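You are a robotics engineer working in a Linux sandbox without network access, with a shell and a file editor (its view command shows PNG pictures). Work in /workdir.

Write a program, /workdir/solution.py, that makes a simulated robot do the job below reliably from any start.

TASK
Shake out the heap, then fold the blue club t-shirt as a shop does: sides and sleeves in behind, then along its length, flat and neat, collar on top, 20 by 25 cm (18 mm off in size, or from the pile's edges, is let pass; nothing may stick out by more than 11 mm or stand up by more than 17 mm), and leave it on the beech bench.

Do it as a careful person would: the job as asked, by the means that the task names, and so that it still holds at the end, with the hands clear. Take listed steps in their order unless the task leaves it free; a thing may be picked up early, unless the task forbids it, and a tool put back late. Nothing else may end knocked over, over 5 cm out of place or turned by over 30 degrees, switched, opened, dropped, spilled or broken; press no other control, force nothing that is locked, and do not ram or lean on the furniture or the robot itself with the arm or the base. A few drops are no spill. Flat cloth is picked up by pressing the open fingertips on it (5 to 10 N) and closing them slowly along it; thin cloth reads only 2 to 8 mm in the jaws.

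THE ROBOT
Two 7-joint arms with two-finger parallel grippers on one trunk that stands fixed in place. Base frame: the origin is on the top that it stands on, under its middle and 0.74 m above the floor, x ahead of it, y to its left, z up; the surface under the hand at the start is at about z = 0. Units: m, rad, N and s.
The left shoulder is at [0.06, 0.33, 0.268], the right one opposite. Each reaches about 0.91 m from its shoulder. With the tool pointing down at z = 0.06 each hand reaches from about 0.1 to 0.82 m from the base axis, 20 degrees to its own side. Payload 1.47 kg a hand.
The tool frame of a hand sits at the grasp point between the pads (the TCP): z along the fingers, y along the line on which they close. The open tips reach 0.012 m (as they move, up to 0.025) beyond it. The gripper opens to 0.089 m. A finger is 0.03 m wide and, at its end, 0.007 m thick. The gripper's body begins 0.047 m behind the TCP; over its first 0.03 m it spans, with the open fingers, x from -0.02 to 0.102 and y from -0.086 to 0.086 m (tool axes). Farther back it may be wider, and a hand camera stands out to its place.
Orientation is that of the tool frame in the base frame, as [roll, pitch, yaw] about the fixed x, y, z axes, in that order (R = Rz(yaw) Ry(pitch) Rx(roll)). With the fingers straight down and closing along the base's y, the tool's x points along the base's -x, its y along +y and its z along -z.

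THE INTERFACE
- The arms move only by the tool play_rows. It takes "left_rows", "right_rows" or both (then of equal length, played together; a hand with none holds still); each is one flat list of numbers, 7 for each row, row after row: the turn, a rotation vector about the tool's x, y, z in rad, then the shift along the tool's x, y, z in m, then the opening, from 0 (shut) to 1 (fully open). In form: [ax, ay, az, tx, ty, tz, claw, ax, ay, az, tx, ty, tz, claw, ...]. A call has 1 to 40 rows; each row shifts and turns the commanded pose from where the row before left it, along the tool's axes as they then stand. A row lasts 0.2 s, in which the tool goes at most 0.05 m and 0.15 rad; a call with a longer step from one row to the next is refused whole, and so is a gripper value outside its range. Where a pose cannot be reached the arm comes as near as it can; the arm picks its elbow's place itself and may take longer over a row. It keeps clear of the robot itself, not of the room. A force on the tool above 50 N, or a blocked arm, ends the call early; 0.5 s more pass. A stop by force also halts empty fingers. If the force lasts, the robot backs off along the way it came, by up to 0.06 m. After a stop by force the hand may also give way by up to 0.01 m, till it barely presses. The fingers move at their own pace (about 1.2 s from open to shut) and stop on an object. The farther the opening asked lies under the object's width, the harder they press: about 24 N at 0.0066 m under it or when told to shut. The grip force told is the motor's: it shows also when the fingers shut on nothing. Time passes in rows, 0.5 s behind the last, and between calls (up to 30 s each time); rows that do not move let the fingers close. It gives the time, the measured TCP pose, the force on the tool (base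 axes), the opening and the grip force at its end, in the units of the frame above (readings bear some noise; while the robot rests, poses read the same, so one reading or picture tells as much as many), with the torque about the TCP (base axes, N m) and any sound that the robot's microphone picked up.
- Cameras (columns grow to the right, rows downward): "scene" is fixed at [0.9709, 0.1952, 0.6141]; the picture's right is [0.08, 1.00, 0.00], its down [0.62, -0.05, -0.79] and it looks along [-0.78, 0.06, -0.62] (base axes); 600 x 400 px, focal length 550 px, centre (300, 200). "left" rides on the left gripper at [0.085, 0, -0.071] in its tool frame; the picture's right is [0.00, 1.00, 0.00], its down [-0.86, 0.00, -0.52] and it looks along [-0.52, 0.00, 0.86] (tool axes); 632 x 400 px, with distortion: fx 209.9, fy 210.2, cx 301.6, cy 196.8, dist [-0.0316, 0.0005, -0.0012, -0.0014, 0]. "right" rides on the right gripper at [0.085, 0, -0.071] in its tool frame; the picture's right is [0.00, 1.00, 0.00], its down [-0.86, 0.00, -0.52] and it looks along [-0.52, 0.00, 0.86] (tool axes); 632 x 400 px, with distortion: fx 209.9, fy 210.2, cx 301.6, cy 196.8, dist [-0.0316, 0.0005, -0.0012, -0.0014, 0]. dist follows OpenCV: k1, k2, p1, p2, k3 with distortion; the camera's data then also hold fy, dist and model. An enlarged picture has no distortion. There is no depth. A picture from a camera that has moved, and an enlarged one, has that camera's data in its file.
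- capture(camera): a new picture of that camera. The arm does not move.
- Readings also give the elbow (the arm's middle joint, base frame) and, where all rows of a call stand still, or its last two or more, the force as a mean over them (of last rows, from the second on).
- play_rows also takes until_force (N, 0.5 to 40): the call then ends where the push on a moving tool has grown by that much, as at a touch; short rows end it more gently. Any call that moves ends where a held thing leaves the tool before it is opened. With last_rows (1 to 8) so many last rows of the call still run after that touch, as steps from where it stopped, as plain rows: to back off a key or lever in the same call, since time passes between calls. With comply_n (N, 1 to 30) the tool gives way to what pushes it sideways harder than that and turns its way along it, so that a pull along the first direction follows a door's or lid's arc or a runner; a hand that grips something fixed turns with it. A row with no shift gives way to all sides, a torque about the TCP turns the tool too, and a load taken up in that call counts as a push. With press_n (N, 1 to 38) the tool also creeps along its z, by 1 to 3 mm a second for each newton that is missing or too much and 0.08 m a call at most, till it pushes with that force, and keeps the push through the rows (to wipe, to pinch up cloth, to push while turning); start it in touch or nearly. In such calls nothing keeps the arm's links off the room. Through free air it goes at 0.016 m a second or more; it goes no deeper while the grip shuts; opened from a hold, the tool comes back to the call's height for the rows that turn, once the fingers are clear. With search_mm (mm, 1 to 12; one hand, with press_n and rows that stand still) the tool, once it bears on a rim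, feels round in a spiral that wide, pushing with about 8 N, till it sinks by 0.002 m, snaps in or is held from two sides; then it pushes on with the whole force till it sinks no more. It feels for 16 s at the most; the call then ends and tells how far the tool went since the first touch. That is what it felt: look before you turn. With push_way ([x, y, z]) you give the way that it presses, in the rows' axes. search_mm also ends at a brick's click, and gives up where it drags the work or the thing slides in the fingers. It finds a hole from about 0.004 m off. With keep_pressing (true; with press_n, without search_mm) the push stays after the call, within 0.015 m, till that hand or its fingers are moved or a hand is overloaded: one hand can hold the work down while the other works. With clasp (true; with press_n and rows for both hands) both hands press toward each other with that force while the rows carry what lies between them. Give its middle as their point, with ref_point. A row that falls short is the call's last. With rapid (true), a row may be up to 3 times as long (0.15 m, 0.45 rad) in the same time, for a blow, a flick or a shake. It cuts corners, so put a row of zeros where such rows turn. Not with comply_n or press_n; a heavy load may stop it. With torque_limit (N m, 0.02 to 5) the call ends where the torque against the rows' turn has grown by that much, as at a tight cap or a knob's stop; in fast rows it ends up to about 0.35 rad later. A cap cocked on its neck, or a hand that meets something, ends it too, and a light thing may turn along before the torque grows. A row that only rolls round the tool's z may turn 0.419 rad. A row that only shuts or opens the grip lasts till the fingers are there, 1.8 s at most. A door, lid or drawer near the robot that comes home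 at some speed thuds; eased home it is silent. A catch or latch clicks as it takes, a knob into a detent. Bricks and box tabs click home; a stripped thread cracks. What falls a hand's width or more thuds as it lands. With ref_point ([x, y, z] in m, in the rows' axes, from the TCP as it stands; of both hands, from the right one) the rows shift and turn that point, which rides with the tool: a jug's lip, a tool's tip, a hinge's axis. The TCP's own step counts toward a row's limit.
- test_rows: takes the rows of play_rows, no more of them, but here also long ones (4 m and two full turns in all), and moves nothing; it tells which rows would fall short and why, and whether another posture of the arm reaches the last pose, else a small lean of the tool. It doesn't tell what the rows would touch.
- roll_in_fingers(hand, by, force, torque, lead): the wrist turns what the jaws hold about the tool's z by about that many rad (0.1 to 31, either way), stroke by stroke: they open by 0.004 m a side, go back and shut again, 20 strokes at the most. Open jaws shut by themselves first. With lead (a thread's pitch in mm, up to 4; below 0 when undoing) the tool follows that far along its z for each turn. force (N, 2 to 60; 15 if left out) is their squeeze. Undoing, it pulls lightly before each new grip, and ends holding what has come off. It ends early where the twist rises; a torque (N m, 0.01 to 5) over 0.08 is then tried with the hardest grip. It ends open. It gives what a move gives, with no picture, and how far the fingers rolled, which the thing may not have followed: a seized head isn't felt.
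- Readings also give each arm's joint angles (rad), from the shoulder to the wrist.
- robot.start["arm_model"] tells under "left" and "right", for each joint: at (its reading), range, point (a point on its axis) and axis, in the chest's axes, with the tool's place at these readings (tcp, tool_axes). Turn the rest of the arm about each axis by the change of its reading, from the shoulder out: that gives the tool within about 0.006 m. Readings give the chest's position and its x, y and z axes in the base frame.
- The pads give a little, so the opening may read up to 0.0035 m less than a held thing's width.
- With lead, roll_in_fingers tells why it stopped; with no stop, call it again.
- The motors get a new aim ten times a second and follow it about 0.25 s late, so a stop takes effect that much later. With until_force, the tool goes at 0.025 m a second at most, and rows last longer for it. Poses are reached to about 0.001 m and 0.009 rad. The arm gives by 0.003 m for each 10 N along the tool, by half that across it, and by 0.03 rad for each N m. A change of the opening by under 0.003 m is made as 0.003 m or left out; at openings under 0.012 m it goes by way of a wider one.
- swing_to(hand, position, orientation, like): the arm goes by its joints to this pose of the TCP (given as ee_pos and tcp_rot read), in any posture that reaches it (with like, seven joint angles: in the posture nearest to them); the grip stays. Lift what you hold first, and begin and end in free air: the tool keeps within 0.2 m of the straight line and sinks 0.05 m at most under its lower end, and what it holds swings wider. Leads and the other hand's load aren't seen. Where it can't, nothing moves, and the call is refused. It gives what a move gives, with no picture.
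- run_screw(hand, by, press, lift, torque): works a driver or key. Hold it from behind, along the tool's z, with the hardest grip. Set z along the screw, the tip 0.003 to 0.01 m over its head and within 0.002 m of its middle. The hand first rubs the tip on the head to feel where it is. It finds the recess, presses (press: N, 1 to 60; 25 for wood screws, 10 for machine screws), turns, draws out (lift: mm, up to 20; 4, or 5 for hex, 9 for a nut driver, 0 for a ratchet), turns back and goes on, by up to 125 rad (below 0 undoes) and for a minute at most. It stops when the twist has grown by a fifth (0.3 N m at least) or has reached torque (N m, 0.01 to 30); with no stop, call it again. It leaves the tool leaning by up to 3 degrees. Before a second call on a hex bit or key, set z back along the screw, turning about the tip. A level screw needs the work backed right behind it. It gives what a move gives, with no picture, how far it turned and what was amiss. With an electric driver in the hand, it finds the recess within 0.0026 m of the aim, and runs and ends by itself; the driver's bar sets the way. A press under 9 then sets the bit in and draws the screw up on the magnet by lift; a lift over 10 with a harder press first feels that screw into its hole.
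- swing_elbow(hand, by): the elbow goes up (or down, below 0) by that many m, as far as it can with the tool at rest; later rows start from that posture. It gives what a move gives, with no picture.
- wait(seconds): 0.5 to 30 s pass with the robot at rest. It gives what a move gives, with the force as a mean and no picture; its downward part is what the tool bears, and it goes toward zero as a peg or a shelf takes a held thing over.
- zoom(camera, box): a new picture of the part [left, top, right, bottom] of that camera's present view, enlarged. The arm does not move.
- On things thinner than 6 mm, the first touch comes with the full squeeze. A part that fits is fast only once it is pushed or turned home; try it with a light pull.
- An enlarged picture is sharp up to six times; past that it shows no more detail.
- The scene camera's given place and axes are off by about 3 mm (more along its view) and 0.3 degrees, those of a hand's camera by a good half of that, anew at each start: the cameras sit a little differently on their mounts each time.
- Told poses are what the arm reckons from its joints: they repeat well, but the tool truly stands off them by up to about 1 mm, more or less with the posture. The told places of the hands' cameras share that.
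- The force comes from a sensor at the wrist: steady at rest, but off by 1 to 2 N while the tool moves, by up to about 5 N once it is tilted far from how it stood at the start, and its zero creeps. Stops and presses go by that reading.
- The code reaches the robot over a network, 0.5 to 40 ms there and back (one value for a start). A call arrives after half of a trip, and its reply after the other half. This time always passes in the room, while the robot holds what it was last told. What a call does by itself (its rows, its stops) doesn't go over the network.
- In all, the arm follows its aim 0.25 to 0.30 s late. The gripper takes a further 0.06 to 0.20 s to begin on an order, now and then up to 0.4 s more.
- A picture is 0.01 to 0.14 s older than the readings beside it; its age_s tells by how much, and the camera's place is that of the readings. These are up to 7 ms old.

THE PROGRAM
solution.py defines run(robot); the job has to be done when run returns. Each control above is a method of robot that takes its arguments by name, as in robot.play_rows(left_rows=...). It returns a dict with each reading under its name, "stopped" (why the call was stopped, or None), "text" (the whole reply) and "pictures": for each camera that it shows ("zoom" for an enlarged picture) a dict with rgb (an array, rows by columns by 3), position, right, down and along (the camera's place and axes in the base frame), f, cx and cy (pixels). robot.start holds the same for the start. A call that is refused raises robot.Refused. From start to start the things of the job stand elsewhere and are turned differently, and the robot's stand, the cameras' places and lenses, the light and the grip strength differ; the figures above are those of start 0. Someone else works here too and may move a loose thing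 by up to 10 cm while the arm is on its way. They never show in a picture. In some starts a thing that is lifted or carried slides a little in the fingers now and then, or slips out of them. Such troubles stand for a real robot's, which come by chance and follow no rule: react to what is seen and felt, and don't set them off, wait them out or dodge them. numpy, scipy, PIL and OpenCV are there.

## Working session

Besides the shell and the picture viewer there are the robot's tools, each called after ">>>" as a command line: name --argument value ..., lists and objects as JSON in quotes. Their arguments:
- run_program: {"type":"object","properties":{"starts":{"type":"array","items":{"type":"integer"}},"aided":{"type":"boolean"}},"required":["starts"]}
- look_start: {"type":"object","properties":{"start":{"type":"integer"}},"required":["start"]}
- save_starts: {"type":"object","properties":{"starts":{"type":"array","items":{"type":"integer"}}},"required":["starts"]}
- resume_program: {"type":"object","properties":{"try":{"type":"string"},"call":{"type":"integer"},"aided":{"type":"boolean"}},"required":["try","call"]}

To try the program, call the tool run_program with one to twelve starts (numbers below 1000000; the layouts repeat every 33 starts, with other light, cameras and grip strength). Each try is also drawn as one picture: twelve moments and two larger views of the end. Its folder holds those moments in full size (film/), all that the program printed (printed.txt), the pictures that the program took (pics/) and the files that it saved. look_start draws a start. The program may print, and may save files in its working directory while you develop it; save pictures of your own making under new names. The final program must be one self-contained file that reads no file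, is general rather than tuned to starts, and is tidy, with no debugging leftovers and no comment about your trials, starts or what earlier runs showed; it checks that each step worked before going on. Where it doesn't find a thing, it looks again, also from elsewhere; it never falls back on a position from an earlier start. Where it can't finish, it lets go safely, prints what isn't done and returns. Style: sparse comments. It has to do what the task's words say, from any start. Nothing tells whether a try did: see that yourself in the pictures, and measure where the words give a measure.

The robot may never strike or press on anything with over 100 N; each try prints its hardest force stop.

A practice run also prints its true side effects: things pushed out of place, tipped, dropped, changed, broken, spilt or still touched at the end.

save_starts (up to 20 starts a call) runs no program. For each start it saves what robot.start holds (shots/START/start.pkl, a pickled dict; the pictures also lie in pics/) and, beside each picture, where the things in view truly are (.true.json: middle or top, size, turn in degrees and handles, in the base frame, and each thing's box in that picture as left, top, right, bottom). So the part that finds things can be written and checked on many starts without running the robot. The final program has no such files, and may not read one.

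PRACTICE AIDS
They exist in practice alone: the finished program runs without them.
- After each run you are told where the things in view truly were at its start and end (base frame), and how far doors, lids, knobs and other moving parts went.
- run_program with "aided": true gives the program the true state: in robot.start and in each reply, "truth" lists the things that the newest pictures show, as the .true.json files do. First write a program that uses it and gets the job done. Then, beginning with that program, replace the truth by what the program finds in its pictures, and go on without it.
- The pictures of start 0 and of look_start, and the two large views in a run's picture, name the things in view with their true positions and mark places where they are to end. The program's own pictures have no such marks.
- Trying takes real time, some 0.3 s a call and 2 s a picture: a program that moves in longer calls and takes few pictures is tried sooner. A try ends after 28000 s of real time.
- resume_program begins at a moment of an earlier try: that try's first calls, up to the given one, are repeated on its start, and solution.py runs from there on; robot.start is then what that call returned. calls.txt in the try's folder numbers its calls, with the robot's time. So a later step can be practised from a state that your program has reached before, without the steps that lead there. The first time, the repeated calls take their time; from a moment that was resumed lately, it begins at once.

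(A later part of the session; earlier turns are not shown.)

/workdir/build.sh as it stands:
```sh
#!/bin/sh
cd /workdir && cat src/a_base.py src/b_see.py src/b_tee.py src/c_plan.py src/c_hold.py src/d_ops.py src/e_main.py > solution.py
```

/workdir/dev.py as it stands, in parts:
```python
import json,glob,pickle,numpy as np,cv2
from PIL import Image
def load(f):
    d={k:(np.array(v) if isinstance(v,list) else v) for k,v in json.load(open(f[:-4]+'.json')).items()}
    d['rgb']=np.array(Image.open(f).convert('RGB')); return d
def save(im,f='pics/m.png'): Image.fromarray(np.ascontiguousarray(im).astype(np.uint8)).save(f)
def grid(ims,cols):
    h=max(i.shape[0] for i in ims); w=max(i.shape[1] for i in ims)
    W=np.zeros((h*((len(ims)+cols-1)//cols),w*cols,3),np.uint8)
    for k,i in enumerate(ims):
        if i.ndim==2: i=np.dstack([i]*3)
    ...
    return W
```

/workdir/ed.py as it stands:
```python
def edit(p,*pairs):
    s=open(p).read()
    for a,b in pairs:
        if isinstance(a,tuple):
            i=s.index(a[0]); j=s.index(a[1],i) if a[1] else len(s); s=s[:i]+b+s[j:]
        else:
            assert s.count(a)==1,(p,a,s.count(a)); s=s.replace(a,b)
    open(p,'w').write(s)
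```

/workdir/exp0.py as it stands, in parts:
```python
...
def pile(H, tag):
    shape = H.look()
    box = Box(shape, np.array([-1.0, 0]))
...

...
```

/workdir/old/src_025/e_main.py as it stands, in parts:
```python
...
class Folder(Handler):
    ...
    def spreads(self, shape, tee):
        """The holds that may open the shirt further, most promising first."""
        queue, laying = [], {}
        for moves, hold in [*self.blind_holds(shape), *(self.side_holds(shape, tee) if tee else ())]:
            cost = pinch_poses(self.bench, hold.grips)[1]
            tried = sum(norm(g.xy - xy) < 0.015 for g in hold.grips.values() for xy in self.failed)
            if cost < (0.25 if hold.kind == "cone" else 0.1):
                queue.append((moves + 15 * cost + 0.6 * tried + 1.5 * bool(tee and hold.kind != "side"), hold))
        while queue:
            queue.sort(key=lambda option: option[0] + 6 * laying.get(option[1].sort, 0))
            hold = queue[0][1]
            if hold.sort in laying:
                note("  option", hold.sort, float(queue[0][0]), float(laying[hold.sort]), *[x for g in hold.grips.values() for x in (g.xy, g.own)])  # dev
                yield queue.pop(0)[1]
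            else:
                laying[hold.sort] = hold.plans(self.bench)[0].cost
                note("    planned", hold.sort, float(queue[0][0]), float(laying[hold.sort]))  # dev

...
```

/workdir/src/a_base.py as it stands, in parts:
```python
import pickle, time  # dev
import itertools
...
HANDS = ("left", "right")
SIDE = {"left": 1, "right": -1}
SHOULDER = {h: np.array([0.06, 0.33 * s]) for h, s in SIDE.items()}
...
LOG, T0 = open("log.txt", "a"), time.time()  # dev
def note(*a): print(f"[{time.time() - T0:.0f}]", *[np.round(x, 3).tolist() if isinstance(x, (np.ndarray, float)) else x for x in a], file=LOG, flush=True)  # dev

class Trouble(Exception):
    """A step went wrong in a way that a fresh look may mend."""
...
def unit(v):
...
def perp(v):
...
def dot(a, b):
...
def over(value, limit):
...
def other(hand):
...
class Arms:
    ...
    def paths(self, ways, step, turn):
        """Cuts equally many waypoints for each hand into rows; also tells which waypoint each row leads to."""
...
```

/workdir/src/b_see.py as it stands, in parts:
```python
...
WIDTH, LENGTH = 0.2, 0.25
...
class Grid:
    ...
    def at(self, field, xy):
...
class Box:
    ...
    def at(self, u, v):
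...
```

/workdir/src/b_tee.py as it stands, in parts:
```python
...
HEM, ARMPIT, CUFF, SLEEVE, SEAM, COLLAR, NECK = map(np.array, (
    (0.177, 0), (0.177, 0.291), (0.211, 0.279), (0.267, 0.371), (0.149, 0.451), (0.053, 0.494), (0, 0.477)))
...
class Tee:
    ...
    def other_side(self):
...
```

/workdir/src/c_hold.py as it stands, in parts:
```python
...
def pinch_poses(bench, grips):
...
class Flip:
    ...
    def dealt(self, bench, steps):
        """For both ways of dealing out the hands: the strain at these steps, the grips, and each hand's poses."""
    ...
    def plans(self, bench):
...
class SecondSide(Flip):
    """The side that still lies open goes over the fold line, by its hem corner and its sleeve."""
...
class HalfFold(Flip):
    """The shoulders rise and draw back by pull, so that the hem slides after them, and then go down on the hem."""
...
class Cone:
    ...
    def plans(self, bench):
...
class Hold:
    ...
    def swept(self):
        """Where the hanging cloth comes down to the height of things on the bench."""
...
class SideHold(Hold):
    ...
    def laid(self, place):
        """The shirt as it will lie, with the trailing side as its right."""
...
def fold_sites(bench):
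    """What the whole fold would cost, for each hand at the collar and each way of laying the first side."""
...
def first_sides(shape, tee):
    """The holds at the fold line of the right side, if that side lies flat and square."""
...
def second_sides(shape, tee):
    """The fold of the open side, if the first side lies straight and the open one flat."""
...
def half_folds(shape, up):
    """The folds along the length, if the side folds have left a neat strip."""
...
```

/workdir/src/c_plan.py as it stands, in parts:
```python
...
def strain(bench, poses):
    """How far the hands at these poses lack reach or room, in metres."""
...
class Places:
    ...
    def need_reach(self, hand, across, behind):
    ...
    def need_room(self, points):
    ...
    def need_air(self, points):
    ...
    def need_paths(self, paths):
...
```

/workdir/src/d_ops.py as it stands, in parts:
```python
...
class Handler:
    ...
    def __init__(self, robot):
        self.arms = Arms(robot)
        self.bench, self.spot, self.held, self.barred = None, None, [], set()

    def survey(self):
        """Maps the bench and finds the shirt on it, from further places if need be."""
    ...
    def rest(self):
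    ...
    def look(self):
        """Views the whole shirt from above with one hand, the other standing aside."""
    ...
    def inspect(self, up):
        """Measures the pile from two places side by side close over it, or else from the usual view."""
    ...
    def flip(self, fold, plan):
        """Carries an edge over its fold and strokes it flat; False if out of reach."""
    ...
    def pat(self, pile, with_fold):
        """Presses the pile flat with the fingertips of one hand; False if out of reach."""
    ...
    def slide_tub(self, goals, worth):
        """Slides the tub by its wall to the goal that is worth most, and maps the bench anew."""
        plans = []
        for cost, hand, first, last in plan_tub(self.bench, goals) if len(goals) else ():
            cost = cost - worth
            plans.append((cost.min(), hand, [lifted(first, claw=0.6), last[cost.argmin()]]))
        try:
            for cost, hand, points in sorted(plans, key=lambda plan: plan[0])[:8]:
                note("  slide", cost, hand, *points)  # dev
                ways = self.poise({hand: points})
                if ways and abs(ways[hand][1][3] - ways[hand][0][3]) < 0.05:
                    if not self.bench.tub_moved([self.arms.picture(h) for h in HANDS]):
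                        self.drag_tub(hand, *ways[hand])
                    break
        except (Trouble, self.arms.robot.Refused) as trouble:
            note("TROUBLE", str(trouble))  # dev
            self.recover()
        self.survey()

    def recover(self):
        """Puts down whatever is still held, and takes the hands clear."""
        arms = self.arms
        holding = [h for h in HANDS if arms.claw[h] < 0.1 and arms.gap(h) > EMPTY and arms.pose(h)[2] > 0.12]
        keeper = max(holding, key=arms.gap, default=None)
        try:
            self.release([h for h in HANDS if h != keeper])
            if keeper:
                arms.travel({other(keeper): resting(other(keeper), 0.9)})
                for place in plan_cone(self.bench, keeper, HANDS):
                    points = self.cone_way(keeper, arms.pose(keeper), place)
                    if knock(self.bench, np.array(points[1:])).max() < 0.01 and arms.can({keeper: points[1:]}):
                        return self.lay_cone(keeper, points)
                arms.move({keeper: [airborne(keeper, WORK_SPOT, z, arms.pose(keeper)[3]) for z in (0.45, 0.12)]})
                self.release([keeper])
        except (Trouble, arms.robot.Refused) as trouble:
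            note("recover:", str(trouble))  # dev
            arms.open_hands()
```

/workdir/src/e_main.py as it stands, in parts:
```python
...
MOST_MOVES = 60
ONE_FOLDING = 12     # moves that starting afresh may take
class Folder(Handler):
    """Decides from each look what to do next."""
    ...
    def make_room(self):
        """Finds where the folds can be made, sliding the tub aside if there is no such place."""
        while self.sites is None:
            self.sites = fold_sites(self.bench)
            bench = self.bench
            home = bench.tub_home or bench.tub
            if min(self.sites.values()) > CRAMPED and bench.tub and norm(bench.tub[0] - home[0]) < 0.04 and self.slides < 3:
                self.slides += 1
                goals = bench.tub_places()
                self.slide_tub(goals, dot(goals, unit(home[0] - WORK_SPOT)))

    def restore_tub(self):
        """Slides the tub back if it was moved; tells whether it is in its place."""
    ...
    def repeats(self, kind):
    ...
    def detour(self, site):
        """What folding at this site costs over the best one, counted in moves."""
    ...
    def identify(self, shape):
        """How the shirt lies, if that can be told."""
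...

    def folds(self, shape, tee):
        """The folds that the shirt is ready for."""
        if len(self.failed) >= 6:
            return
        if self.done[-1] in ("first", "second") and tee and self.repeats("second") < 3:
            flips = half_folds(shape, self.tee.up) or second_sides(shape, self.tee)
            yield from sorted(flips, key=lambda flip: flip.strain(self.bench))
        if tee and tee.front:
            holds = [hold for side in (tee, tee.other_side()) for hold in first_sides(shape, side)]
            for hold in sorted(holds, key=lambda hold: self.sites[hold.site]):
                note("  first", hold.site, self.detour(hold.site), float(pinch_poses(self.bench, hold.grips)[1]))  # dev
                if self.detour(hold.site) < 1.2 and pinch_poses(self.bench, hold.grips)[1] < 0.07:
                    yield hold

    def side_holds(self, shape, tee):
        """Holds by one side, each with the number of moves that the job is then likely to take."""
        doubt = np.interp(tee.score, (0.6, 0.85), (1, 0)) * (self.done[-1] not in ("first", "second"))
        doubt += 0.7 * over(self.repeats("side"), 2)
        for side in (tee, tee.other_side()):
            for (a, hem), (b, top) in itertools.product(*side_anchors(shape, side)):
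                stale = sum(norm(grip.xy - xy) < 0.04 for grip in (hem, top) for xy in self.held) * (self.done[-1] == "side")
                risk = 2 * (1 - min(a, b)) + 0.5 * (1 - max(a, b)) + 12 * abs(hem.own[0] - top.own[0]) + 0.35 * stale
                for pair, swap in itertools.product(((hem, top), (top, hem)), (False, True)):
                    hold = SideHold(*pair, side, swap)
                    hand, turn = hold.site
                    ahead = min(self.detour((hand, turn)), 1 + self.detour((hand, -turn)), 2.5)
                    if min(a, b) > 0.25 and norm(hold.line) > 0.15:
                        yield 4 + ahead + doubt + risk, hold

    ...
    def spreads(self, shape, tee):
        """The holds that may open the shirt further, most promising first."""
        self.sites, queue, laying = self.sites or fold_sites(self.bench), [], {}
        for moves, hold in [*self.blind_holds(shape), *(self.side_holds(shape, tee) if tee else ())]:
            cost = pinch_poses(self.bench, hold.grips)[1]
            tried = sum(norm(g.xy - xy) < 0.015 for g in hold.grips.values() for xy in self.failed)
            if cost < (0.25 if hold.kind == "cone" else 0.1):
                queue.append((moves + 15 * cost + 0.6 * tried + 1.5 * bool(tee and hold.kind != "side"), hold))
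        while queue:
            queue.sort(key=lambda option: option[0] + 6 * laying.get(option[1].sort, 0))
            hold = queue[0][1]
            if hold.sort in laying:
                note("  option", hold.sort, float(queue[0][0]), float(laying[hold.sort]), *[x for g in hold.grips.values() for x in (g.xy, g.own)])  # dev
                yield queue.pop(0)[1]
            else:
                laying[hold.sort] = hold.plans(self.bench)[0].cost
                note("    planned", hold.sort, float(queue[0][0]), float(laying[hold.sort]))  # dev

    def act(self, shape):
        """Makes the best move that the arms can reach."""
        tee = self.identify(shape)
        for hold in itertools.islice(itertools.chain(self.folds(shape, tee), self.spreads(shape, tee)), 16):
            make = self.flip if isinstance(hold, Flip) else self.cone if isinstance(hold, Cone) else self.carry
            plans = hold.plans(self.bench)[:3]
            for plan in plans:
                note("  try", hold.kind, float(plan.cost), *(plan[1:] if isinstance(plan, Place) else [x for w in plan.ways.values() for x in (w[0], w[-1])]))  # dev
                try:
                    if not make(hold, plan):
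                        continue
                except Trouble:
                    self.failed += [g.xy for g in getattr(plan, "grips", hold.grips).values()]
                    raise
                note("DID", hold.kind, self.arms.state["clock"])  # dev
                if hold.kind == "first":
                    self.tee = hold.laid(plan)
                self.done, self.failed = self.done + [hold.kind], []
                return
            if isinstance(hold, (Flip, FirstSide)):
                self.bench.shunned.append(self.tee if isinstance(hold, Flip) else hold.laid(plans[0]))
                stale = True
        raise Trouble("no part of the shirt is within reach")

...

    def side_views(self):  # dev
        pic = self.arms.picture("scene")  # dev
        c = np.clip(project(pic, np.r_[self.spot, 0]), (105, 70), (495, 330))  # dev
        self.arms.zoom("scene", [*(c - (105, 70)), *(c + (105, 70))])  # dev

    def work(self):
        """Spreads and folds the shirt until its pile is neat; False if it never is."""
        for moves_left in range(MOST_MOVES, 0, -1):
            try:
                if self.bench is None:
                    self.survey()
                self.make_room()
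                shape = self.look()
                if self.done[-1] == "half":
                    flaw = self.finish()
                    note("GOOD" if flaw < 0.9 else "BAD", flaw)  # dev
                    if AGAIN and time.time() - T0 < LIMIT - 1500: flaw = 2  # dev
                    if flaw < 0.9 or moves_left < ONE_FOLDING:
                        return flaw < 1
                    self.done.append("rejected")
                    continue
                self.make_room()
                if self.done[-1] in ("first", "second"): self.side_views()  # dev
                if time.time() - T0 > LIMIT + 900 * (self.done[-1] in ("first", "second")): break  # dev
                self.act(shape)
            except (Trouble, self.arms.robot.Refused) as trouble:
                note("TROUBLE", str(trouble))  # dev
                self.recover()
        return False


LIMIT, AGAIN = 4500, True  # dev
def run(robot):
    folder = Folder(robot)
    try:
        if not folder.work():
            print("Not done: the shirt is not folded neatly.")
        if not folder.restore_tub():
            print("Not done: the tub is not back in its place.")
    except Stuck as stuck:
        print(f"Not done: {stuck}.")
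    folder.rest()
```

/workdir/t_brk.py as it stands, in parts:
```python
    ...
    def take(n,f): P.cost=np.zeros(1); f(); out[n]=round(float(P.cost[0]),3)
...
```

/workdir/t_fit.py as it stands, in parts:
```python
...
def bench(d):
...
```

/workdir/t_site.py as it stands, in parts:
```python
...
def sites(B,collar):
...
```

```bash
cd /workdir && cat > /tmp/e.py <<'EOF'
from ed import edit
edit("src/e_main.py",
(("    def folds(self, shape, tee):", "    def side_holds("),
'''    def folds(self, shape, tee):
        """The folds that the shirt is ready for, best first."""
        if not tee or len(self.failed) >= 6:
            return []
        if self.done[-1] in ("first", "second") and self.repeats("second") < 3:
            flips = half_folds(shape, self.tee.up) or second_sides(shape, self.tee)
            if flips:
                return sorted(flips, key=lambda flip: flip.strain(self.bench))
        holds = [hold for side in (tee, tee.other_side()) if tee.front for hold in first_sides(shape, side)]
        note("  first", *[(hold.site, round(self.detour(hold.site), 2), round(float(pinch_poses(self.bench, hold.grips)[1]), 3)) for hold in holds])  # dev
        return [hold for hold in sorted(holds, key=lambda hold: self.sites[hold.site])
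                if self.detour(hold.site) < 1.2 and pinch_poses(self.bench, hold.grips)[1] < 0.07]

'''),
('''        self.sites, queue, laying = self.sites or fold_sites(self.bench), [], {}
''','''        queue, laying = [], {}
'''),
(("    def act(self, shape):", "    def side_views("),
'''    def attempt(self, hold):
        """Makes a move at the first of its places that the arms can reach; False if there is none."""
        make = self.flip if isinstance(hold, Flip) else self.cone if isinstance(hold, Cone) else self.carry
        for plan in hold.plans(self.bench)[:3]:
            note("  try", hold.kind, float(plan.cost), getattr(hold, "pull", ""), *(plan[1:] if isinstance(plan, Place) else [x for w in plan.ways.values() for x in (w[0], w[-1])]))  # dev
            try:
                made = make(hold, plan)
            except Trouble:
                self.failed += [g.xy for g in getattr(plan, "grips", hold.grips).values()]
                raise
            if made:
                note("DID", hold.kind, self.arms.state["clock"])  # dev
                if hold.kind == "first":
                    self.tee = hold.laid(plan)
                self.done, self.failed = self.done + [hold.kind], []
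                return True
        return False

    def act(self, shape):
        """Makes the next fold, or else the best move toward it."""
        self.make_room()
        self.pile, tee = None, self.identify(shape)
        folds = self.folds(shape, tee)
        if any(map(self.attempt, folds)):
            return
        if folds:
            fold = folds[0]
            self.bench.shunned.append(self.tee if isinstance(fold, Flip) else fold.laid(fold.plans(self.bench)[0]))
            self.sites = fold_sites(self.bench)
        if not any(map(self.attempt, itertools.islice(self.spreads(shape, tee), 14))):
            raise Trouble("no part of the shirt is within reach")

    def finish(self):
        """Pats the pile flat, unless it is past mending; gives its worst measure as a share of what is let pass."""
        self.pile = pile = self.inspect(-self.tee.up)
        for patted in range(4):
            self.spot = pile.middle
            if pile.off_size > 0.035 or pile.proud.max() > 0.025 or np.abs(pile.collar).max() > 0.026:
                break
            short = pile.size[1] < LENGTH - 0.01
            if patted and pile.rise.max() < 0.011 and not short or not self.pat(pile, short or not patted):
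                break
            self.pile = pile = self.inspect(pile.up)
        self.side_views()  # dev
        return pile.flaw()

'''),
(("    def work(self):", None),
'''    def work(self):
        """Spreads and folds the shirt until its pile is neat; False if it never is."""
        for moves_left in range(MOST_MOVES, 0, -1):
            try:
                if self.done[-1] == "half":
                    flaw = self.finish()
                    note("GOOD" if flaw < 0.9 else "BAD", flaw)  # dev
                    if time.time() - T0 > LIMIT - 1500: moves_left = 0  # dev
                    if flaw < 0.9 or moves_left < ONE_FOLDING:
                        return flaw < 1
                    self.done.append("rejected")
                self.make_room()
                shape = self.look()
                if self.done[-1] in ("first", "second"): self.side_views()  # dev
                if time.time() - T0 > LIMIT + 900 * (self.done[-1] in ("first", "second")): break  # dev
                self.act(shape)
            except self.mishaps as mishap:
                note("TROUBLE", str(mishap), "" if isinstance(mishap, Trouble) else traceback.format_exc())  # dev
                self.recover()
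        return False


LIMIT = 7000  # dev
def run(robot):
    folder = Folder(robot)
    try:
        if not folder.work():
            print("Not done: the shirt is not folded neatly.")
        if not folder.restore_tub():
            print("Not done: the tub is not back in its place.")
    except (Stuck, *folder.mishaps) as reason:
        note("STUCK", traceback.format_exc())  # dev
        print(f"Not done: {reason}.")
        folder.recover()
    folder.rest()
'''),
('''        while self.sites is None:
            self.sites''','''        if self.bench is None:
            self.survey()
        while self.sites is None:
            self.sites'''),
)
edit("src/a_base.py", ("import pickle, time  # dev", "import pickle, time, traceback  # dev"))
edit("src/d_ops.py",
("        self.bench, self.spot, self.held, self.barred = None, None, [], set()\n",
 "        self.bench, self.spot, self.held, self.barred = None, None, [], set()\n        self.mishaps = Trouble, robot.Refused, ValueError, IndexError, cv2.error\n"),
("        except (Trouble, self.arms.robot.Refused) as trouble:\n            note(\"TROUBLE\", str(trouble))  # dev",
 "        except self.mishaps as mishap:\n            note(\"TROUBLE\", str(mishap), traceback.format_exc())  # dev"),
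("        except (Trouble, arms.robot.Refused) as trouble:\n            note(\"recover:\", str(trouble))  # dev",
 "        except self.mishaps as mishap:\n            note(\"recover:\", str(mishap), traceback.format_exc())  # dev"),
)
EOF
python /tmp/e.py && ./build.sh && cat mock.py t_mock.py t_pile.py lib.py | head -250
```

```text
"""kinematic stand-in robot, only to catch python errors"""
from dev import *
import sys
from scipy.spatial.transform import Rotation as Ro
class Refused(Exception): pass
class Mock:
    Refused=Refused
    def __init__(s,run,start,paint):
        s.start=pickle.load(open(f'shots/{start}/start.pkl','rb'))
        s.st={k:v for k,v in s.start.items() if k!='pictures'}
        s.survey=[]
        s.paint=paint; s.n=0; s.yaw={}
        for h,sg in (('left',1),('right',-1)):
            p=np.array(s.st[h+'_ee_pos']); s.yaw[h]=np.arctan2(p[1]-.33*sg,p[0]-.06)+sg*s.st[h+'_joint angles'][6]
    def fr(s,h): return np.array(s.st[h+'_ee_pos']),Ro.from_euler('xyz',s.st[h+'_tcp_rot']).as_matrix()
    def reply(s,**k):
        d=dict(s.st); d.update(stopped=None,text='',pictures={}); d.update(k); return d
    def play_rows(s,left_rows=None,right_rows=None,rapid=False,**o):
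        for h,rows,sg in (('left',left_rows,1),('right',right_rows,-1)):
            if rows is None: continue
            rows=np.array(rows).reshape(-1,7); assert len(rows)<=40 and np.isfinite(rows).all()
            p,R=s.fr(h)
            for r in rows:
                k=3 if rapid else 1
                assert np.linalg.norm(r[:3])<=.15*k+1e-6 and np.linalg.norm(r[3:6])<=.05*k+1e-6,(h,r)
                assert 0<=r[6]<=1
                p=p+R@r[3:6]; s.yaw[h]+=(R@r[:3])[2]; R=R@Ro.from_rotvec(r[:3]).as_matrix()
            s.st[h+'_ee_pos']=list(p); s.st[h+'_tcp_rot']=list(Ro.from_matrix(R).as_euler('xyz'))
            s.st[h+'_finger_gap']=max(rows[-1,6]*.089,.002)
            s.st[h+'_joint angles']=[0,-.3,0,1.9,0,1.4,sg*(s.yaw[h]-np.arctan2(p[1]-.33*sg,p[0]-.06))]
        s.st['clock']+=.2*len(left_rows or right_rows)/7+.5
        return s.reply()
    def test_rows(s,**k): return s.reply()
    def wait(s,seconds): s.st['clock']+=seconds; return s.reply()
    def swing_to(s,hand,position,orientation,like):
        s.st[hand+'_ee_pos']=list(position); s.st[hand+'_tcp_rot']=list(orientation); s.st[hand+'_joint angles']=list(like); sg=1 if hand=='left' else -1
        assert abs(like[6])<3.05
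        s.yaw[hand]=np.arctan2(position[1]-.33*sg,position[0]-.06)+sg*like[6]; s.st['clock']+=2.5
        return s.reply()
    def swing_elbow(s,**k): return s.reply()
    def cam(s,h):
        p,R=s.fr(h)
        return dict(position=p+R@[.085,0,-.071],right=R@[0,1.,0],down=R@[-.856,0,-.517],along=R@[-.517,0,.856],f=210.,cx=301.6,cy=196.8)
    def render(s,c):
        v,u=np.indices((400,632))+.5
        d=c['along']+((u-c['cx'])/c['f'])[...,None]*c['right']+((v-c['cy'])/c['f'])[...,None]*c['down']
        t=(0.004-c['position'][2])/np.minimum(d[...,2],-1e-3)
        c['rgb']=s.paint(s,(c['position']+t[...,None]*d)[...,:2]); return c
    def capture(s,camera):
        if camera!='scene' and s.survey: pic=s.survey.pop(0)
        else: s.n+=1; pic=s.render(s.cam('left' if camera=='scene' else camera))
        return s.reply(pictures={camera:pic},**({'truth':s.truth} if hasattr(s,'truth') else {}))
    def zoom(s,camera,box):
        assert box[0]>=0 and box[1]>=0 and box[2]<=632 and box[3]<=400,box
        c=s.cam(camera); k=min(632/(box[2]-box[0]),400/(box[3]-box[1]))
        c.update(f=210*k,cx=316+(301.6-(box[0]+box[2])/2)*k,cy=200+(196.8-(box[1]+box[3])/2)*k)
        return s.reply(pictures={'zoom':s.render(c)})
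# follows each operation geometrically, to check the planner and the face logic
from t_brk import *
import lib
from mock import Mock
import random
def poly(r,uv): return r.o+np.asarray(uv)@r.M
def paint(r,xy):
    m=np.zeros((2000,2000,3),np.uint8); m[:]=(200,170,120)
    I=lambda p:((p+1)*1000).astype(np.int32)
    cv2.fillPoly(m,[I(poly(r,r.P))],(40,70,150))
    if r.pr and np.linalg.det(r.M)>0:
        for u in np.arange(-.07,.07,.007): cv2.line(m,I(poly(r,(u,.257))),I(poly(r,(u,.281))),(235,235,240),3)
        for u in (-.028,.028):
            for v in (-.028,.028): cv2.circle(m,I(poly(r,(u,.349+v))),20,(230,140,40),6)
    i=np.clip((xy+1)*1000,0,1999).astype(int)
    return m[i[...,1],i[...,0]]
def put(r,pl,pr,L,R,behind,inner):
    e=unit(pl-pr); n=perp(e)*np.sign(dot(perp(e),inner-pl))
    r.M=np.array([e,n]).T@np.array([unit(L-R),behind]); r.o=(L+R)/2-(pl+pr)/2@r.M
def go(a,seed):
    st=int(a.split('start')[1].split(':')[0]); lib.RNG=np.random.default_rng(seed); lib.AGAIN=False
    rng=random.Random(seed); r=Mock(None,st,paint); f=Folder(r); B=f.bench=bench6(a); f.slides=9; f.spot=B.grid.points()[B.shirt].mean(0); B.tub_moved=lambda p:False
    r.P=np.array([way(a)*(.08+.03*(k%2)) for k,a in enumerate(np.arange(0,6.28,.628)+rng.random())]); r.M=np.eye(2); r.o=f.spot; r.pr=False
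    frames=[]
    def frame(txt,pts):
        v=np.ascontiguousarray(np.dstack([B.solid*120,B.free*120,B.free*0]).astype(np.uint8)); P=lambda p: tuple(int(x) for x in B.grid.index(p)[::-1])
        cv2.fillPoly(v,[np.array([P(p) for p in poly(r,r.P)])],(90,130,255) if np.linalg.det(r.M)>0 else (40,60,160))
        for k,(p,c) in enumerate(zip(pts,((255,255,255),(255,255,0),(255,255,255),(255,255,0)))): cv2.circle(v,P(p),3,c,-1 if k>1 else 1)
        v=np.ascontiguousarray(v[::-1,::-1][25:205,65:295]); cv2.putText(v,txt,(2,12),0,.45,(255,255,255),1); frames.append(v)
    lc=f.lay_cone
    def lay_cone(hand,pts):
        lc(hand,pts); b=unit(pts[3][:2]-pts[-1][:2]); r.M=np.array([-perp(b),b]); r.o=pts[-1][:2]; r.P=np.array([(0,-.02),(.06,.25),(.06,.4),(0,.5),(-.06,.4),(-.06,.25)]); r.pr=False; frame(f'{st} cone {hand}',[pts[0][:2]])
    f.lay_cone=lay_cone; c=f.carry; fl=f.flip
    def carry(hold,place):
        if not c(hold,place): return False
        L,R=f.held; behind=place.trail; G=hold.grips
        own=[(g.xy-r.o)@np.linalg.inv(r.M) for g in G.values()]
        if hold.kind=='blind':
            s=rng.choice((1,-1)); ends=[HEM*[s,1]+[-.01*s,.02],SLEEVE*[-s,1]+[.03*s,-.01]]; rng.shuffle(ends)
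            put(r,*ends,L,R,behind,SLEEVE*[s,1]); r.P=np.array([HEM,ARMPIT,CUFF,SLEEVE,SEAM,(.066,.478),COLLAR,NECK,COLLAR*[-1,1],(-.066,.478),SEAM*[-1,1],SLEEVE*[-1,1]])*[s,1]; r.pr=True
        else:
            put(r,*own,L-CREST*behind,R-CREST*behind,behind,np.array([0,.25])); s=np.sign(own[0][0]); r.s=s
            r.P=np.c_[s*np.minimum(s*TEE[:,0],max(abs(own[0][0]),abs(own[1][0]))),TEE[:,1]]
        frame(f'{hold.kind} {getattr(hold,"sort","")} {place[0]:.2f}'.replace("'",''),[G['left'].xy,G['right'].xy,L,R]); return True
    def flip(fold,plan):
        if not fl(fold,plan): return False
        if fold.kind=='second': r.P=np.c_[np.clip(TEE[:,0],-.1,.1),TEE[:,1]]
        else:
            r.M=r.M*[[1],[-1]]; r.o=fold.hem-np.array([0,.494])@r.M; r.P=np.array([(-.1,.247),(.1,.247),(.1,.494),(-.1,.494)])
        frame(f'{fold.kind} {plan.cost:.2f}',[plan.ways[h][i][:2] for i in (0,-1) for h in HANDS]); return True
    f.carry=carry; f.flip=flip; f.side_views=lambda:0; lib.MOST_MOVES=10
    t=time.time(); ok=f.work(); print(a,seed,ok,f.done[1:],round(r.st['clock']),round(time.time()-t),flush=True)
    return (frames+[frames[0]*0]*8)[:8]
ims=[]
for a in sys.argv[1:]:
    a,seed=a.split('/'); ims+=go('014_start'+a,int(seed))
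save(grid(ims,8))
from lib import *
def show(f,px=330):
    whole,pair,up,T=pickle.load(open(f,'rb')); t=shirt(T)
    s=Shape(whole,pair,0.012); b=Pile(s,up,pair)
    g=Grid(b.middle-.17,b.middle+.17,.001)
    im=np.ascontiguousarray(np.clip((sample(pair[0]['rgb'],g.pixels(pair[0],.012))/255)**.7*255,0,255).astype(np.uint8)[::-1,::-1])
    inside=s.depth(g.points())>.016
    z=relief(pair,g,s.depth(g.points())>.01); med=np.median(z[inside])
    h=cv2.applyColorMap(np.clip((z-med+.02)/.05*255,0,255).astype(np.uint8),cv2.COLORMAP_TURBO)[::-1,::-1,::-1].copy(); h[~inside[::-1,::-1]]=0
    P=lambda p: tuple(int(x) for x in (np.array(g.shape)-1-g.index(np.array(p[:2])))[::-1])
    cv2.polylines(im,[np.array([P(p) for p in s.outline])],True,(255,0,0),1)
    for i in (im,h):
        cv2.polylines(i,[np.array([P(b.at(u*b.size[0]/2,v*b.size[1]/2)) for u,v in ((1,1),(1,-1),(-1,-1),(-1,1))])],True,(255,0,255),1)
        if t:
            cv2.polylines(i,[np.array([P(p) for p in t['corners']])],True,(255,255,0),1)
            for p,c in zip(t['own_corners']+[t['neck']],[(255,0,0),(255,0,0),(0,255,0),(0,255,0),(255,255,0)]): cv2.circle(i,P(p),3,c,1)
    cv2.putText(im,f[5:].replace('start','')+(' z%.3f'%t['top_z'] if t else ''),(2,11),0,.4,(255,255,255),1)
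    c=np.array(t['corners'])[:,:2] if t else np.zeros((4,2))
    print(f[5:],'size',b.size.round(3),'true',np.sort(norm(c-np.roll(c,1,0))).round(3),'proud',b.proud.round(3),'collar',b.collar.round(3),'med %.3f rise %.3f'%(med,b.rise.max()),'top',t and t['top_z'])
    return [im,h]
if __name__=='__main__':
    ims=[]
    for a in sys.argv[1:]:
        r,s,k=a.split(':'); ims+=show(f'runs/{r}_start{s}/pile{int(k):02d}.pkl')
    save(grid(ims,6))
from dev import *
import sys,time,os
SRC=''.join(open(f'src/{f}.py').read() for f in ('a_base','b_see','b_tee','c_plan','c_hold','d_ops','e_main'))
exec(SRC.replace('open("log.txt", "a")','open("/tmp/log.txt","w")').replace('open(f"look','open(f"/tmp/look').replace('open(f"pile','open(f"/tmp/pile'))
def survey_pics(d,n=4): return [load(f) for f in [f for f in sorted(glob.glob(d+'/pics/*.png')) if not f.split('/')[-1].startswith('000') and 'zoom' not in f and 'scene' not in f][:n]]
def shirt(T): return ([t for t in T or [] if "t-shirt" in t["name"]] or [None])[0]
def getshape(f):
    whole,tiles,T=pickle.load(open(f,'rb'))[:3]
    return Shape(whole,tiles),shirt(T)
def canvas(s,px,span=0.72):
    mid=(s.outline.min(0)+s.outline.max(0))/2
    g=Grid(mid-span/2,mid+span/2,span/px)
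    i=s.grid.index(g.points()).astype(np.float32); k=span/px/s.grid.cell
    im=cv2.remap(cv2.GaussianBlur(s.rgb,(0,0),max(k/3,.3)),i[...,1],i[...,0],cv2.INTER_LINEAR,borderValue=(90,90,90))
    im=np.ascontiguousarray(np.clip((im/255)**0.7*255,0,255).astype(np.uint8)[::-1,::-1])
    return im,lambda p: tuple(int(x) for x in (np.array(g.shape)-1-g.index(np.array(p[:2])))[::-1])
```

```bash
cd /workdir && cat > /tmp/e.py <<'EOF'
from ed import edit
edit("src/e_main.py",
(("    def finish(self):", "        self.side_views()  # dev"),
'''    def finish(self):
        """Pats the pile flat, unless it is past mending; gives its worst measure as a share of what is let pass."""
        while True:
            pile = self.pile = self.inspect(-self.tee.up)
            pats, self.spot = self.repeats("pat"), pile.middle
            spoilt = pile.off_size > 0.035 or pile.proud.max() > 0.025 or np.abs(pile.collar).max() > 0.026
            with_fold = pats == 0 or pats < 3 and pile.size[1] < LENGTH - 0.01
            if spoilt or pats == 4 or not with_fold and pile.rise.max() < 0.011:
                break
            self.done.append("pat")
            if not self.pat(pile, with_fold):
                break
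'''),
(('''                if self.done[-1] == "half":
                    flaw''', '''                if self.done[-1] in ("first", "second"): self.side_views()'''),
'''                self.make_room()
                shape = self.look()
                if self.done[-1] in ("half", "pat"):
                    flaw = self.finish()
                    note("GOOD" if flaw < 0.9 else "BAD", flaw)  # dev
                    if time.time() - T0 > LIMIT - 1500: moves_left = 0  # dev
                    if flaw < 0.9 or moves_left < ONE_FOLDING:
                        return flaw < 1
                    self.done.append("rejected")
                    continue
'''))
EOF
python /tmp/e.py && ./build.sh && ls runs/025*/pile*.pkl | wc -l && time python t_pile.py 025:54:1 025:52:1 025:52:3 025:52:4 025:37:4 025:43:1 025:44:3 025:37:1 025:44:1
```

```text
21
025_start54/pile01.pkl size [0.204 0.226] true [0.192 0.198 0.223 0.226] proud [0.003 0.004 0.005 0.006] collar [-0.015  0.006] med 0.032 rise 0.013 top 0.047
025_start52/pile01.pkl size [0.2   0.229] true [0.188 0.2   0.218 0.227] proud [0.003 0.002 0.003 0.004] collar [-0.     0.001] med 0.031 rise 0.029 top 0.062
025_start52/pile03.pkl size [0.2   0.232] true [0.193 0.201 0.221 0.232] proud [0.004 0.002 0.005 0.004] collar [0.002 0.   ] med 0.027 rise 0.011 top 0.036
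025_start52/pile04.pkl size [0.199 0.232] true [0.194 0.201 0.221 0.231] proud [0.003 0.002 0.006 0.004] collar [ 0.003 -0.004] med 0.023 rise 0.012 top 0.036
025_start37/pile04.pkl size [0.218 0.237] true [0.193 0.207 0.213 0.225] proud [0.004 0.001 0.006 0.006] collar [ 0.029 -0.001] med 0.015 rise 0.018 top 0.04
025_start43/pile01.pkl size [0.207 0.23 ] true [0.197 0.208 0.215 0.219] proud [0.001 0.001 0.001 0.019] collar [0.001 0.01 ] med 0.032 rise 0.012 top 0.04
025_start44/pile03.pkl size [0.207 0.235] true [0.195 0.206 0.223 0.233] proud [0.001 0.001 0.002 0.008] collar [0.005 0.002] med 0.017 rise 0.016 top 0.037
025_start37/pile01.pkl size [0.217 0.235] true [0.185 0.206 0.215 0.228] proud [0.004 0.002 0.005 0.007] collar [0.028 0.001] med 0.020 rise 0.029 top 0.054
025_start44/pile01.pkl size [0.206 0.231] true [0.194 0.206 0.219 0.225] proud [0.004 0.003 0.003 0.008] collar [0.004 0.001] med 0.016 rise 0.023 top 0.044
real	0m22.709s
user	0m20.850s
sys	0m3.179s
```

View /workdir/pics/m.png

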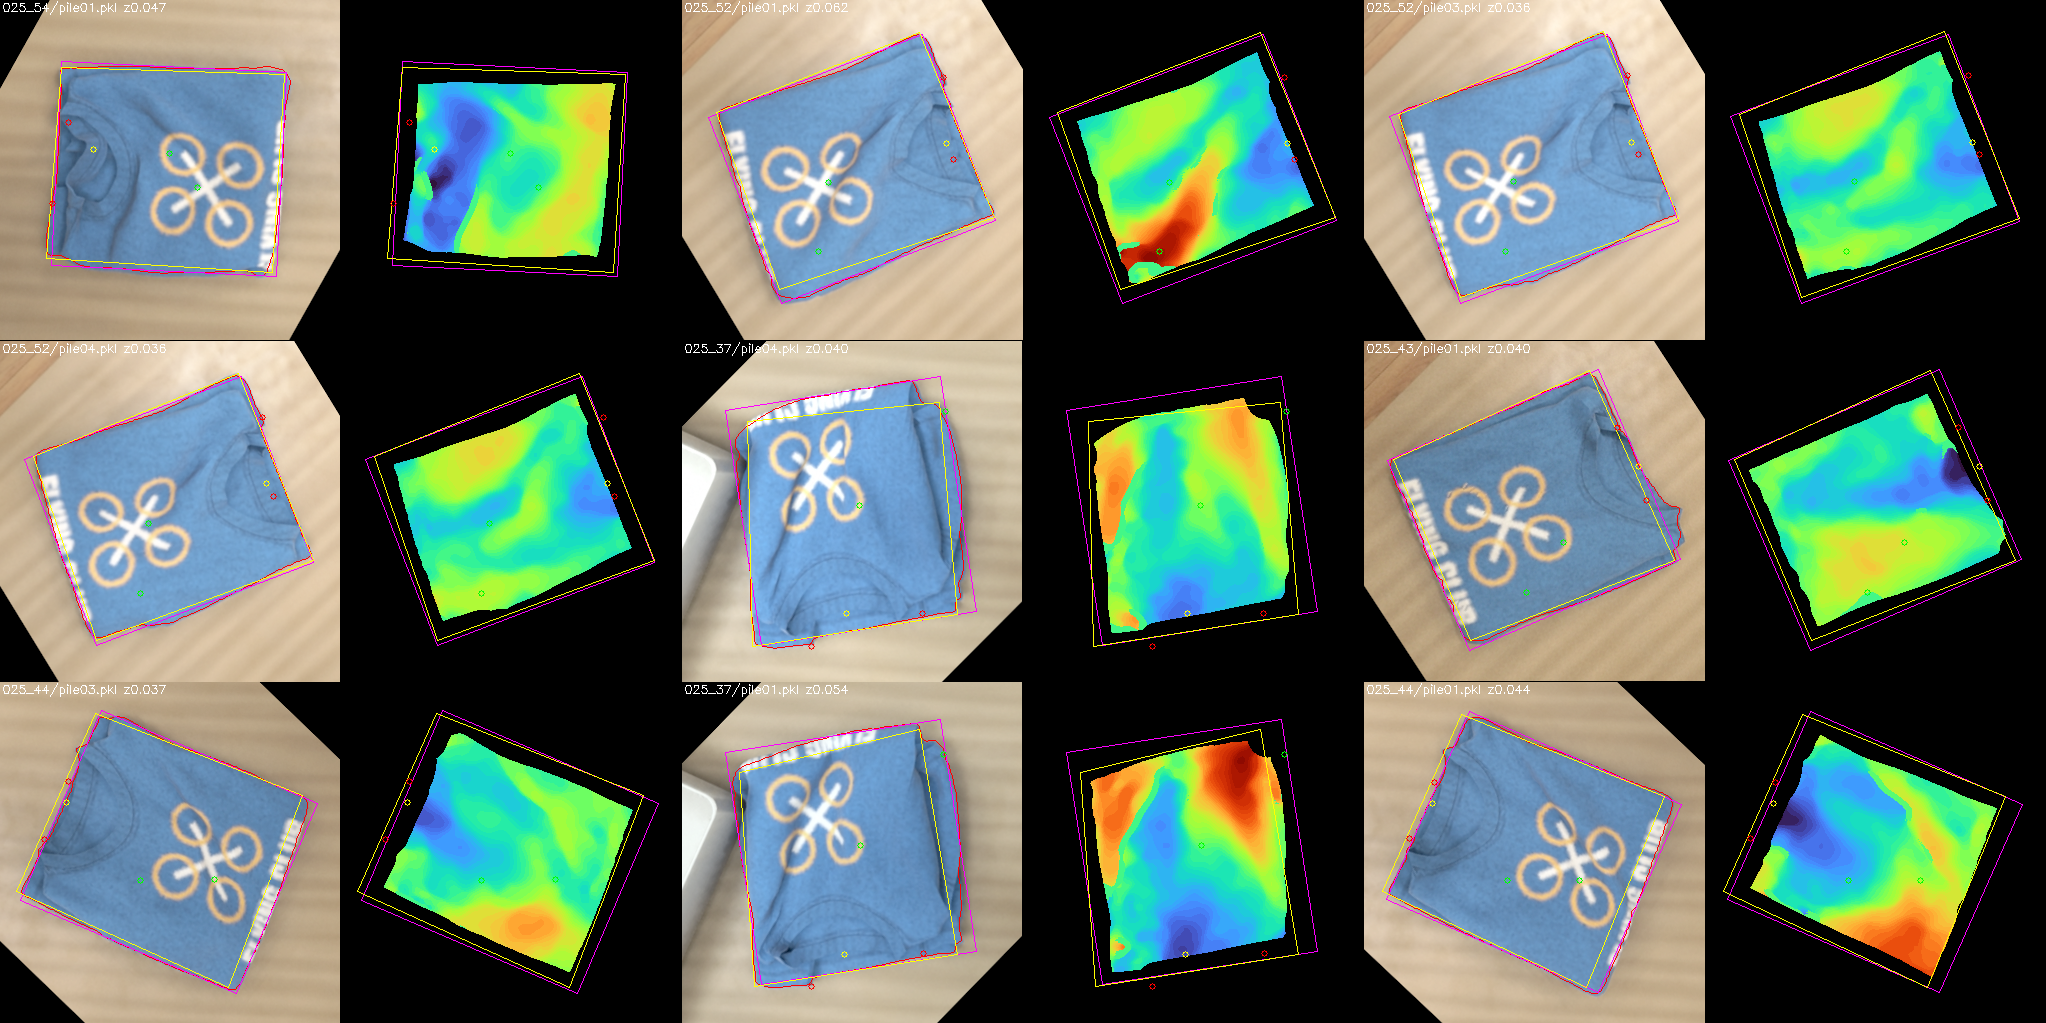

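```bash
cd /workdir && cat t_brk.py | head -40; cat > /tmp/t.py <<'EOF'
import sys; sys.path.insert(0,'/workdir')
from lib import *
def cr(l,r):
    poses={'left':np.array(l),'right':np.array(r)}
    inside=[SIDE[h]*dot(perp(unit(poses[h][..., :2] - SHOULDER[h])), poses[other(h)][..., :2] - SHOULDER[h]) for h in HANDS]
    print(l,r,np.round(inside,3),over(np.minimum(*inside),-.03))
cr((.295,-.297),(.427,.056)); cr((.55,-.125),(.118,-.004)); cr((.4,.2),(.4,-.2)); cr((.6,0),(.2,0)); cr((.2,0),(.6,0)); cr((.45,-.1),(.45,-.5)); cr((.3,-.1),(.6,.1))
EOF
python /tmp/t.py
```

```text
from t_sites import *
from t_map2 import hand_pics
def bench6(a):
    d,*k=a.split(':'); k=int(k[0]) if k else 0; c='/tmp/bench6_%s_%d.pkl'%(d,k)
    if os.path.exists(c):
        B=Bench.__new__(Bench); B.__dict__=pickle.load(open(c,'rb')); B.grid=Grid(*WORLD,.005); return B
    fs=hand_pics('runs/'+d); B=Bench([load(f) for f in fs[:6]])
    if k: B.tub_home=B.tub; B=Bench([load(f) for f in fs[k:k+6]],B)
    pickle.dump({k:v for k,v in B.__dict__.items() if k!='grid'},open(c,'wb')); return B
def firsts():
    for hand,s in itertools.product(HANDS,(1,-1)):
        tee=Tee(np.zeros(2),np.array([0,1.0]),np.array([s,0.0]),True)
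        ends=[Grip(tee.at(own),tee.up,own=own) for own in (TOP_EDGE-INSET,HEM_EDGE+INSET)]
        yield FirstSide(*ends[::SIDE[hand]],tee)
def breakdown(B,hold,pl):
    P=Places.__new__(Places); P.bench=B; P.middle,P.trail,P.across=(v[None] for v in pl[1:]); out={}
    def take(n,f): P.cost=np.zeros(1); f(); out[n]=round(float(P.cost[0]),3)
    off={h:SIDE[h]*hold.span/2 for h in HANDS}
    take('reach',lambda:[P.need_reach(h,a,0) for h,a in off.items()]); take('room',lambda:P.need_room(hold.cloth))
    for i,q in enumerate(hold.path): take('p%d'%i,lambda:P.need_path(off,[q]))
    tee=hold.laid(pl)
    S=SecondSide([tee.at(HEM+[0,.02]),tee.at(SLEEVE)],tee.at(HEM_EDGE),-tee.right)
    out['second']=[round(float(min(p.cost for p in S.dealt(B,[i]))),3) for i in S.telling]
    H=HalfFold([tee.at((u,.473)) for u in (-.08,.08)],tee.hem,tee.at((0,COLLAR[1])),-tee.up)
    out['half']=[round(float(min(p.cost for p in H.dealt(B,[i]))),3) for i in H.telling]
    return out
if __name__=='__main__':
    ims=[]
    for a in sys.argv[1:]:
        B=bench6(a.rstrip('n'))
        if a.endswith('n'): B.tub_home=None
        for hold in firsts():
            pl=plan_lay(B,hold)[0]; tee=hold.laid(pl); print(a,hold.site,round(pl.cost,3),breakdown(B,hold,pl))
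            polys=[(tee.at(np.c_[np.maximum(TEE[:,0],-.1),TEE[:,1]]),(90,130,255))]
            if B.tub_home: polys=[(B.tub_home[0]+np.array([(1,1),(1,-1),(-1,-1),(-1,1)])*TUB/2@np.array([way(B.tub_home[1]),perp(way(B.tub_home[1]))]),(200,200,0))]+polys
            ims.append(draw(B,'%s %s %.3f'%(a[9:],hold.site,pl.cost),polys))
    save(grid(ims,4))
(0.295, -0.297) (0.427, 0.056) [0.247 0.148] 0.17757025719845823
(0.55, -0.125) (0.118, -0.004) [-0.205  0.447] 0.0
(0.4, 0.2) (0.4, -0.2) [-0.374 -0.374] 0.0
(0.6, 0) (0.2, 0) [-0.209  0.368] 0.0
(0.2, 0) (0.6, 0) [ 0.368 -0.209] 0.0
(0.45, -0.1) (0.45, -0.5) [-0.269 -0.367] 0.0
(0.3, -0.1) (0.6, 0.1) [ 0.359 -0.03 ] 0.0
```

```bash
cd /workdir && cat > /tmp/e.py <<'EOF'
from ed import edit
edit("t_brk.py",
(("    off={h:SIDE[h]*hold.span/2","    return out"),
'''    paths=hold.paths(hold.span)
    take('reach',lambda:[P.need_reach(h,*p[-1][:2]) for h,p in paths.items()]); take('room',lambda:P.need_room(hold.cloth)); take('air',lambda:P.need_air(hold.swept()))
    for i in range(len(hold.path)): take('p%d'%i,lambda:P.need_paths({h:p[i:i+1] for h,p in paths.items()}))
    tee=hold.laid(pl)
    S=SecondSide([tee.at(HEM+[0,.02]),tee.at(SLEEVE)],tee.at((.1,0)),-tee.right)
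    out['second']=[round(float(min(p.cost for p in S.dealt(B,[i]))),3) for i in S.telling]
    out['half']=[round(float(HalfFold([tee.at((u,.473)) for u in (-.08,.08)],tee.hem,tee.at((0,COLLAR[1])),-tee.up,pull).strain(B)),3) for pull in HalfFold.PULLS]
'''))
EOF
python /tmp/e.py; ls /tmp/bench6*; grep -c slide runs/025*/log.txt; cat t_sites.py | head -20
```

```text
/tmp/bench6_014_start10_8.pkl
/tmp/bench6_014_start11_0.pkl
/tmp/bench6_014_start11_8.pkl
/tmp/bench6_014_start14_0.pkl
/tmp/bench6_014_start14_8.pkl
/tmp/bench6_014_start19_8.pkl
/tmp/bench6_014_start21_0.pkl
/tmp/bench6_014_start21_8.pkl
/tmp/bench6_014_start25_8.pkl
/tmp/bench6_014_start26_8.pkl
/tmp/bench6_014_start28_8.pkl
/tmp/bench6_014_start2_8.pkl
/tmp/bench6_014_start32_8.pkl
/tmp/bench6_014_start3_8.pkl
/tmp/bench6_014_start6_8.pkl
/tmp/bench6_015_start0_0.pkl
/tmp/bench6_015_start0_8.pkl
/tmp/bench6_015_start10_8.pkl
/tmp/bench6_015_start1_0.pkl
/tmp/bench6_015_start26_8.pkl
/tmp/bench6_015_start2_8.pkl
/tmp/bench6_015_start3_8.pkl
/tmp/bench6_015_start9_8.pkl
/tmp/bench6_024_start0_8.pkl
/tmp/bench6_024_start10_8.pkl
/tmp/bench6_024_start13_8.pkl
/tmp/bench6_024_start19_8.pkl
/tmp/bench6_024_start26_8.pkl
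/tmp/bench6_024_start2_8.pkl
/tmp/bench6_024_start32_8.pkl
/tmp/bench6_024_start3_8.pkl
/tmp/bench6_024_start4_0.pkl
/tmp/bench6_024_start6_8.pkl
/tmp/bench6_024_start7_8.pkl
/tmp/bench6_024_start9_8.pkl
runs/025_start33/log.txt:2
runs/025_start34/log.txt:0
runs/025_start35/log.txt:5
runs/025_start37/log.txt:0
runs/025_start40/log.txt:2
runs/025_start42/log.txt:1
runs/025_start43/log.txt:5
runs/025_start44/log.txt:5
runs/025_start46/log.txt:5
runs/025_start52/log.txt:5
runs/025_start54/log.txt:2
runs/025_start65/log.txt:1
from lib import *
from t_map import true_bench
def bench_of(d):
    c='/tmp/bench2_%s.pkl'%d.replace('/','_')
    if os.path.exists(c):
        B=Bench.__new__(Bench); B.__dict__=pickle.load(open(c,'rb')); B.grid=Grid(*WORLD,.005); return B
    B=Bench(survey_pics(d)); pickle.dump({k:v for k,v in B.__dict__.items() if k!='grid'},open(c,'wb')); return B
def moved(B,to):
    import copy; B=copy.copy(B); xy=B.grid.points()
    was=beyond_tub(xy-B.tub[0],B.tub[1])<.06; now=beyond_tub(xy-to,B.tub[1])<.004
    B.free=(B.free|was&B.top)&~(beyond_tub(xy-to,B.tub[1])<.012); B.solid=B.solid&~was|now
    B.room_field,B.air_field=B.grid.depth(B.free),B.grid.depth(~B.solid); B.tub=[to,B.tub[1]]; return B
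def park(B):
    goals=B.tub_places(); plans=[]
    for cost,hand,first,last in plan_tub(B,goals):
        c=cost-norm(goals-WORK_SPOT); plans.append((c.min(),cost[c.argmin()],hand,goals[c.argmin()]))
    return min(plans,key=lambda p:p[0])
def draw(B,txt,polys=()):
    v=np.ascontiguousarray(np.dstack([B.solid*120,B.free*120,B.free*0]).astype(np.uint8)); P=lambda p: tuple(int(x) for x in B.grid.index(p)[::-1])
    for pts,c in polys: cv2.fillPoly(v,[np.array([P(p) for p in pts])],c)
```

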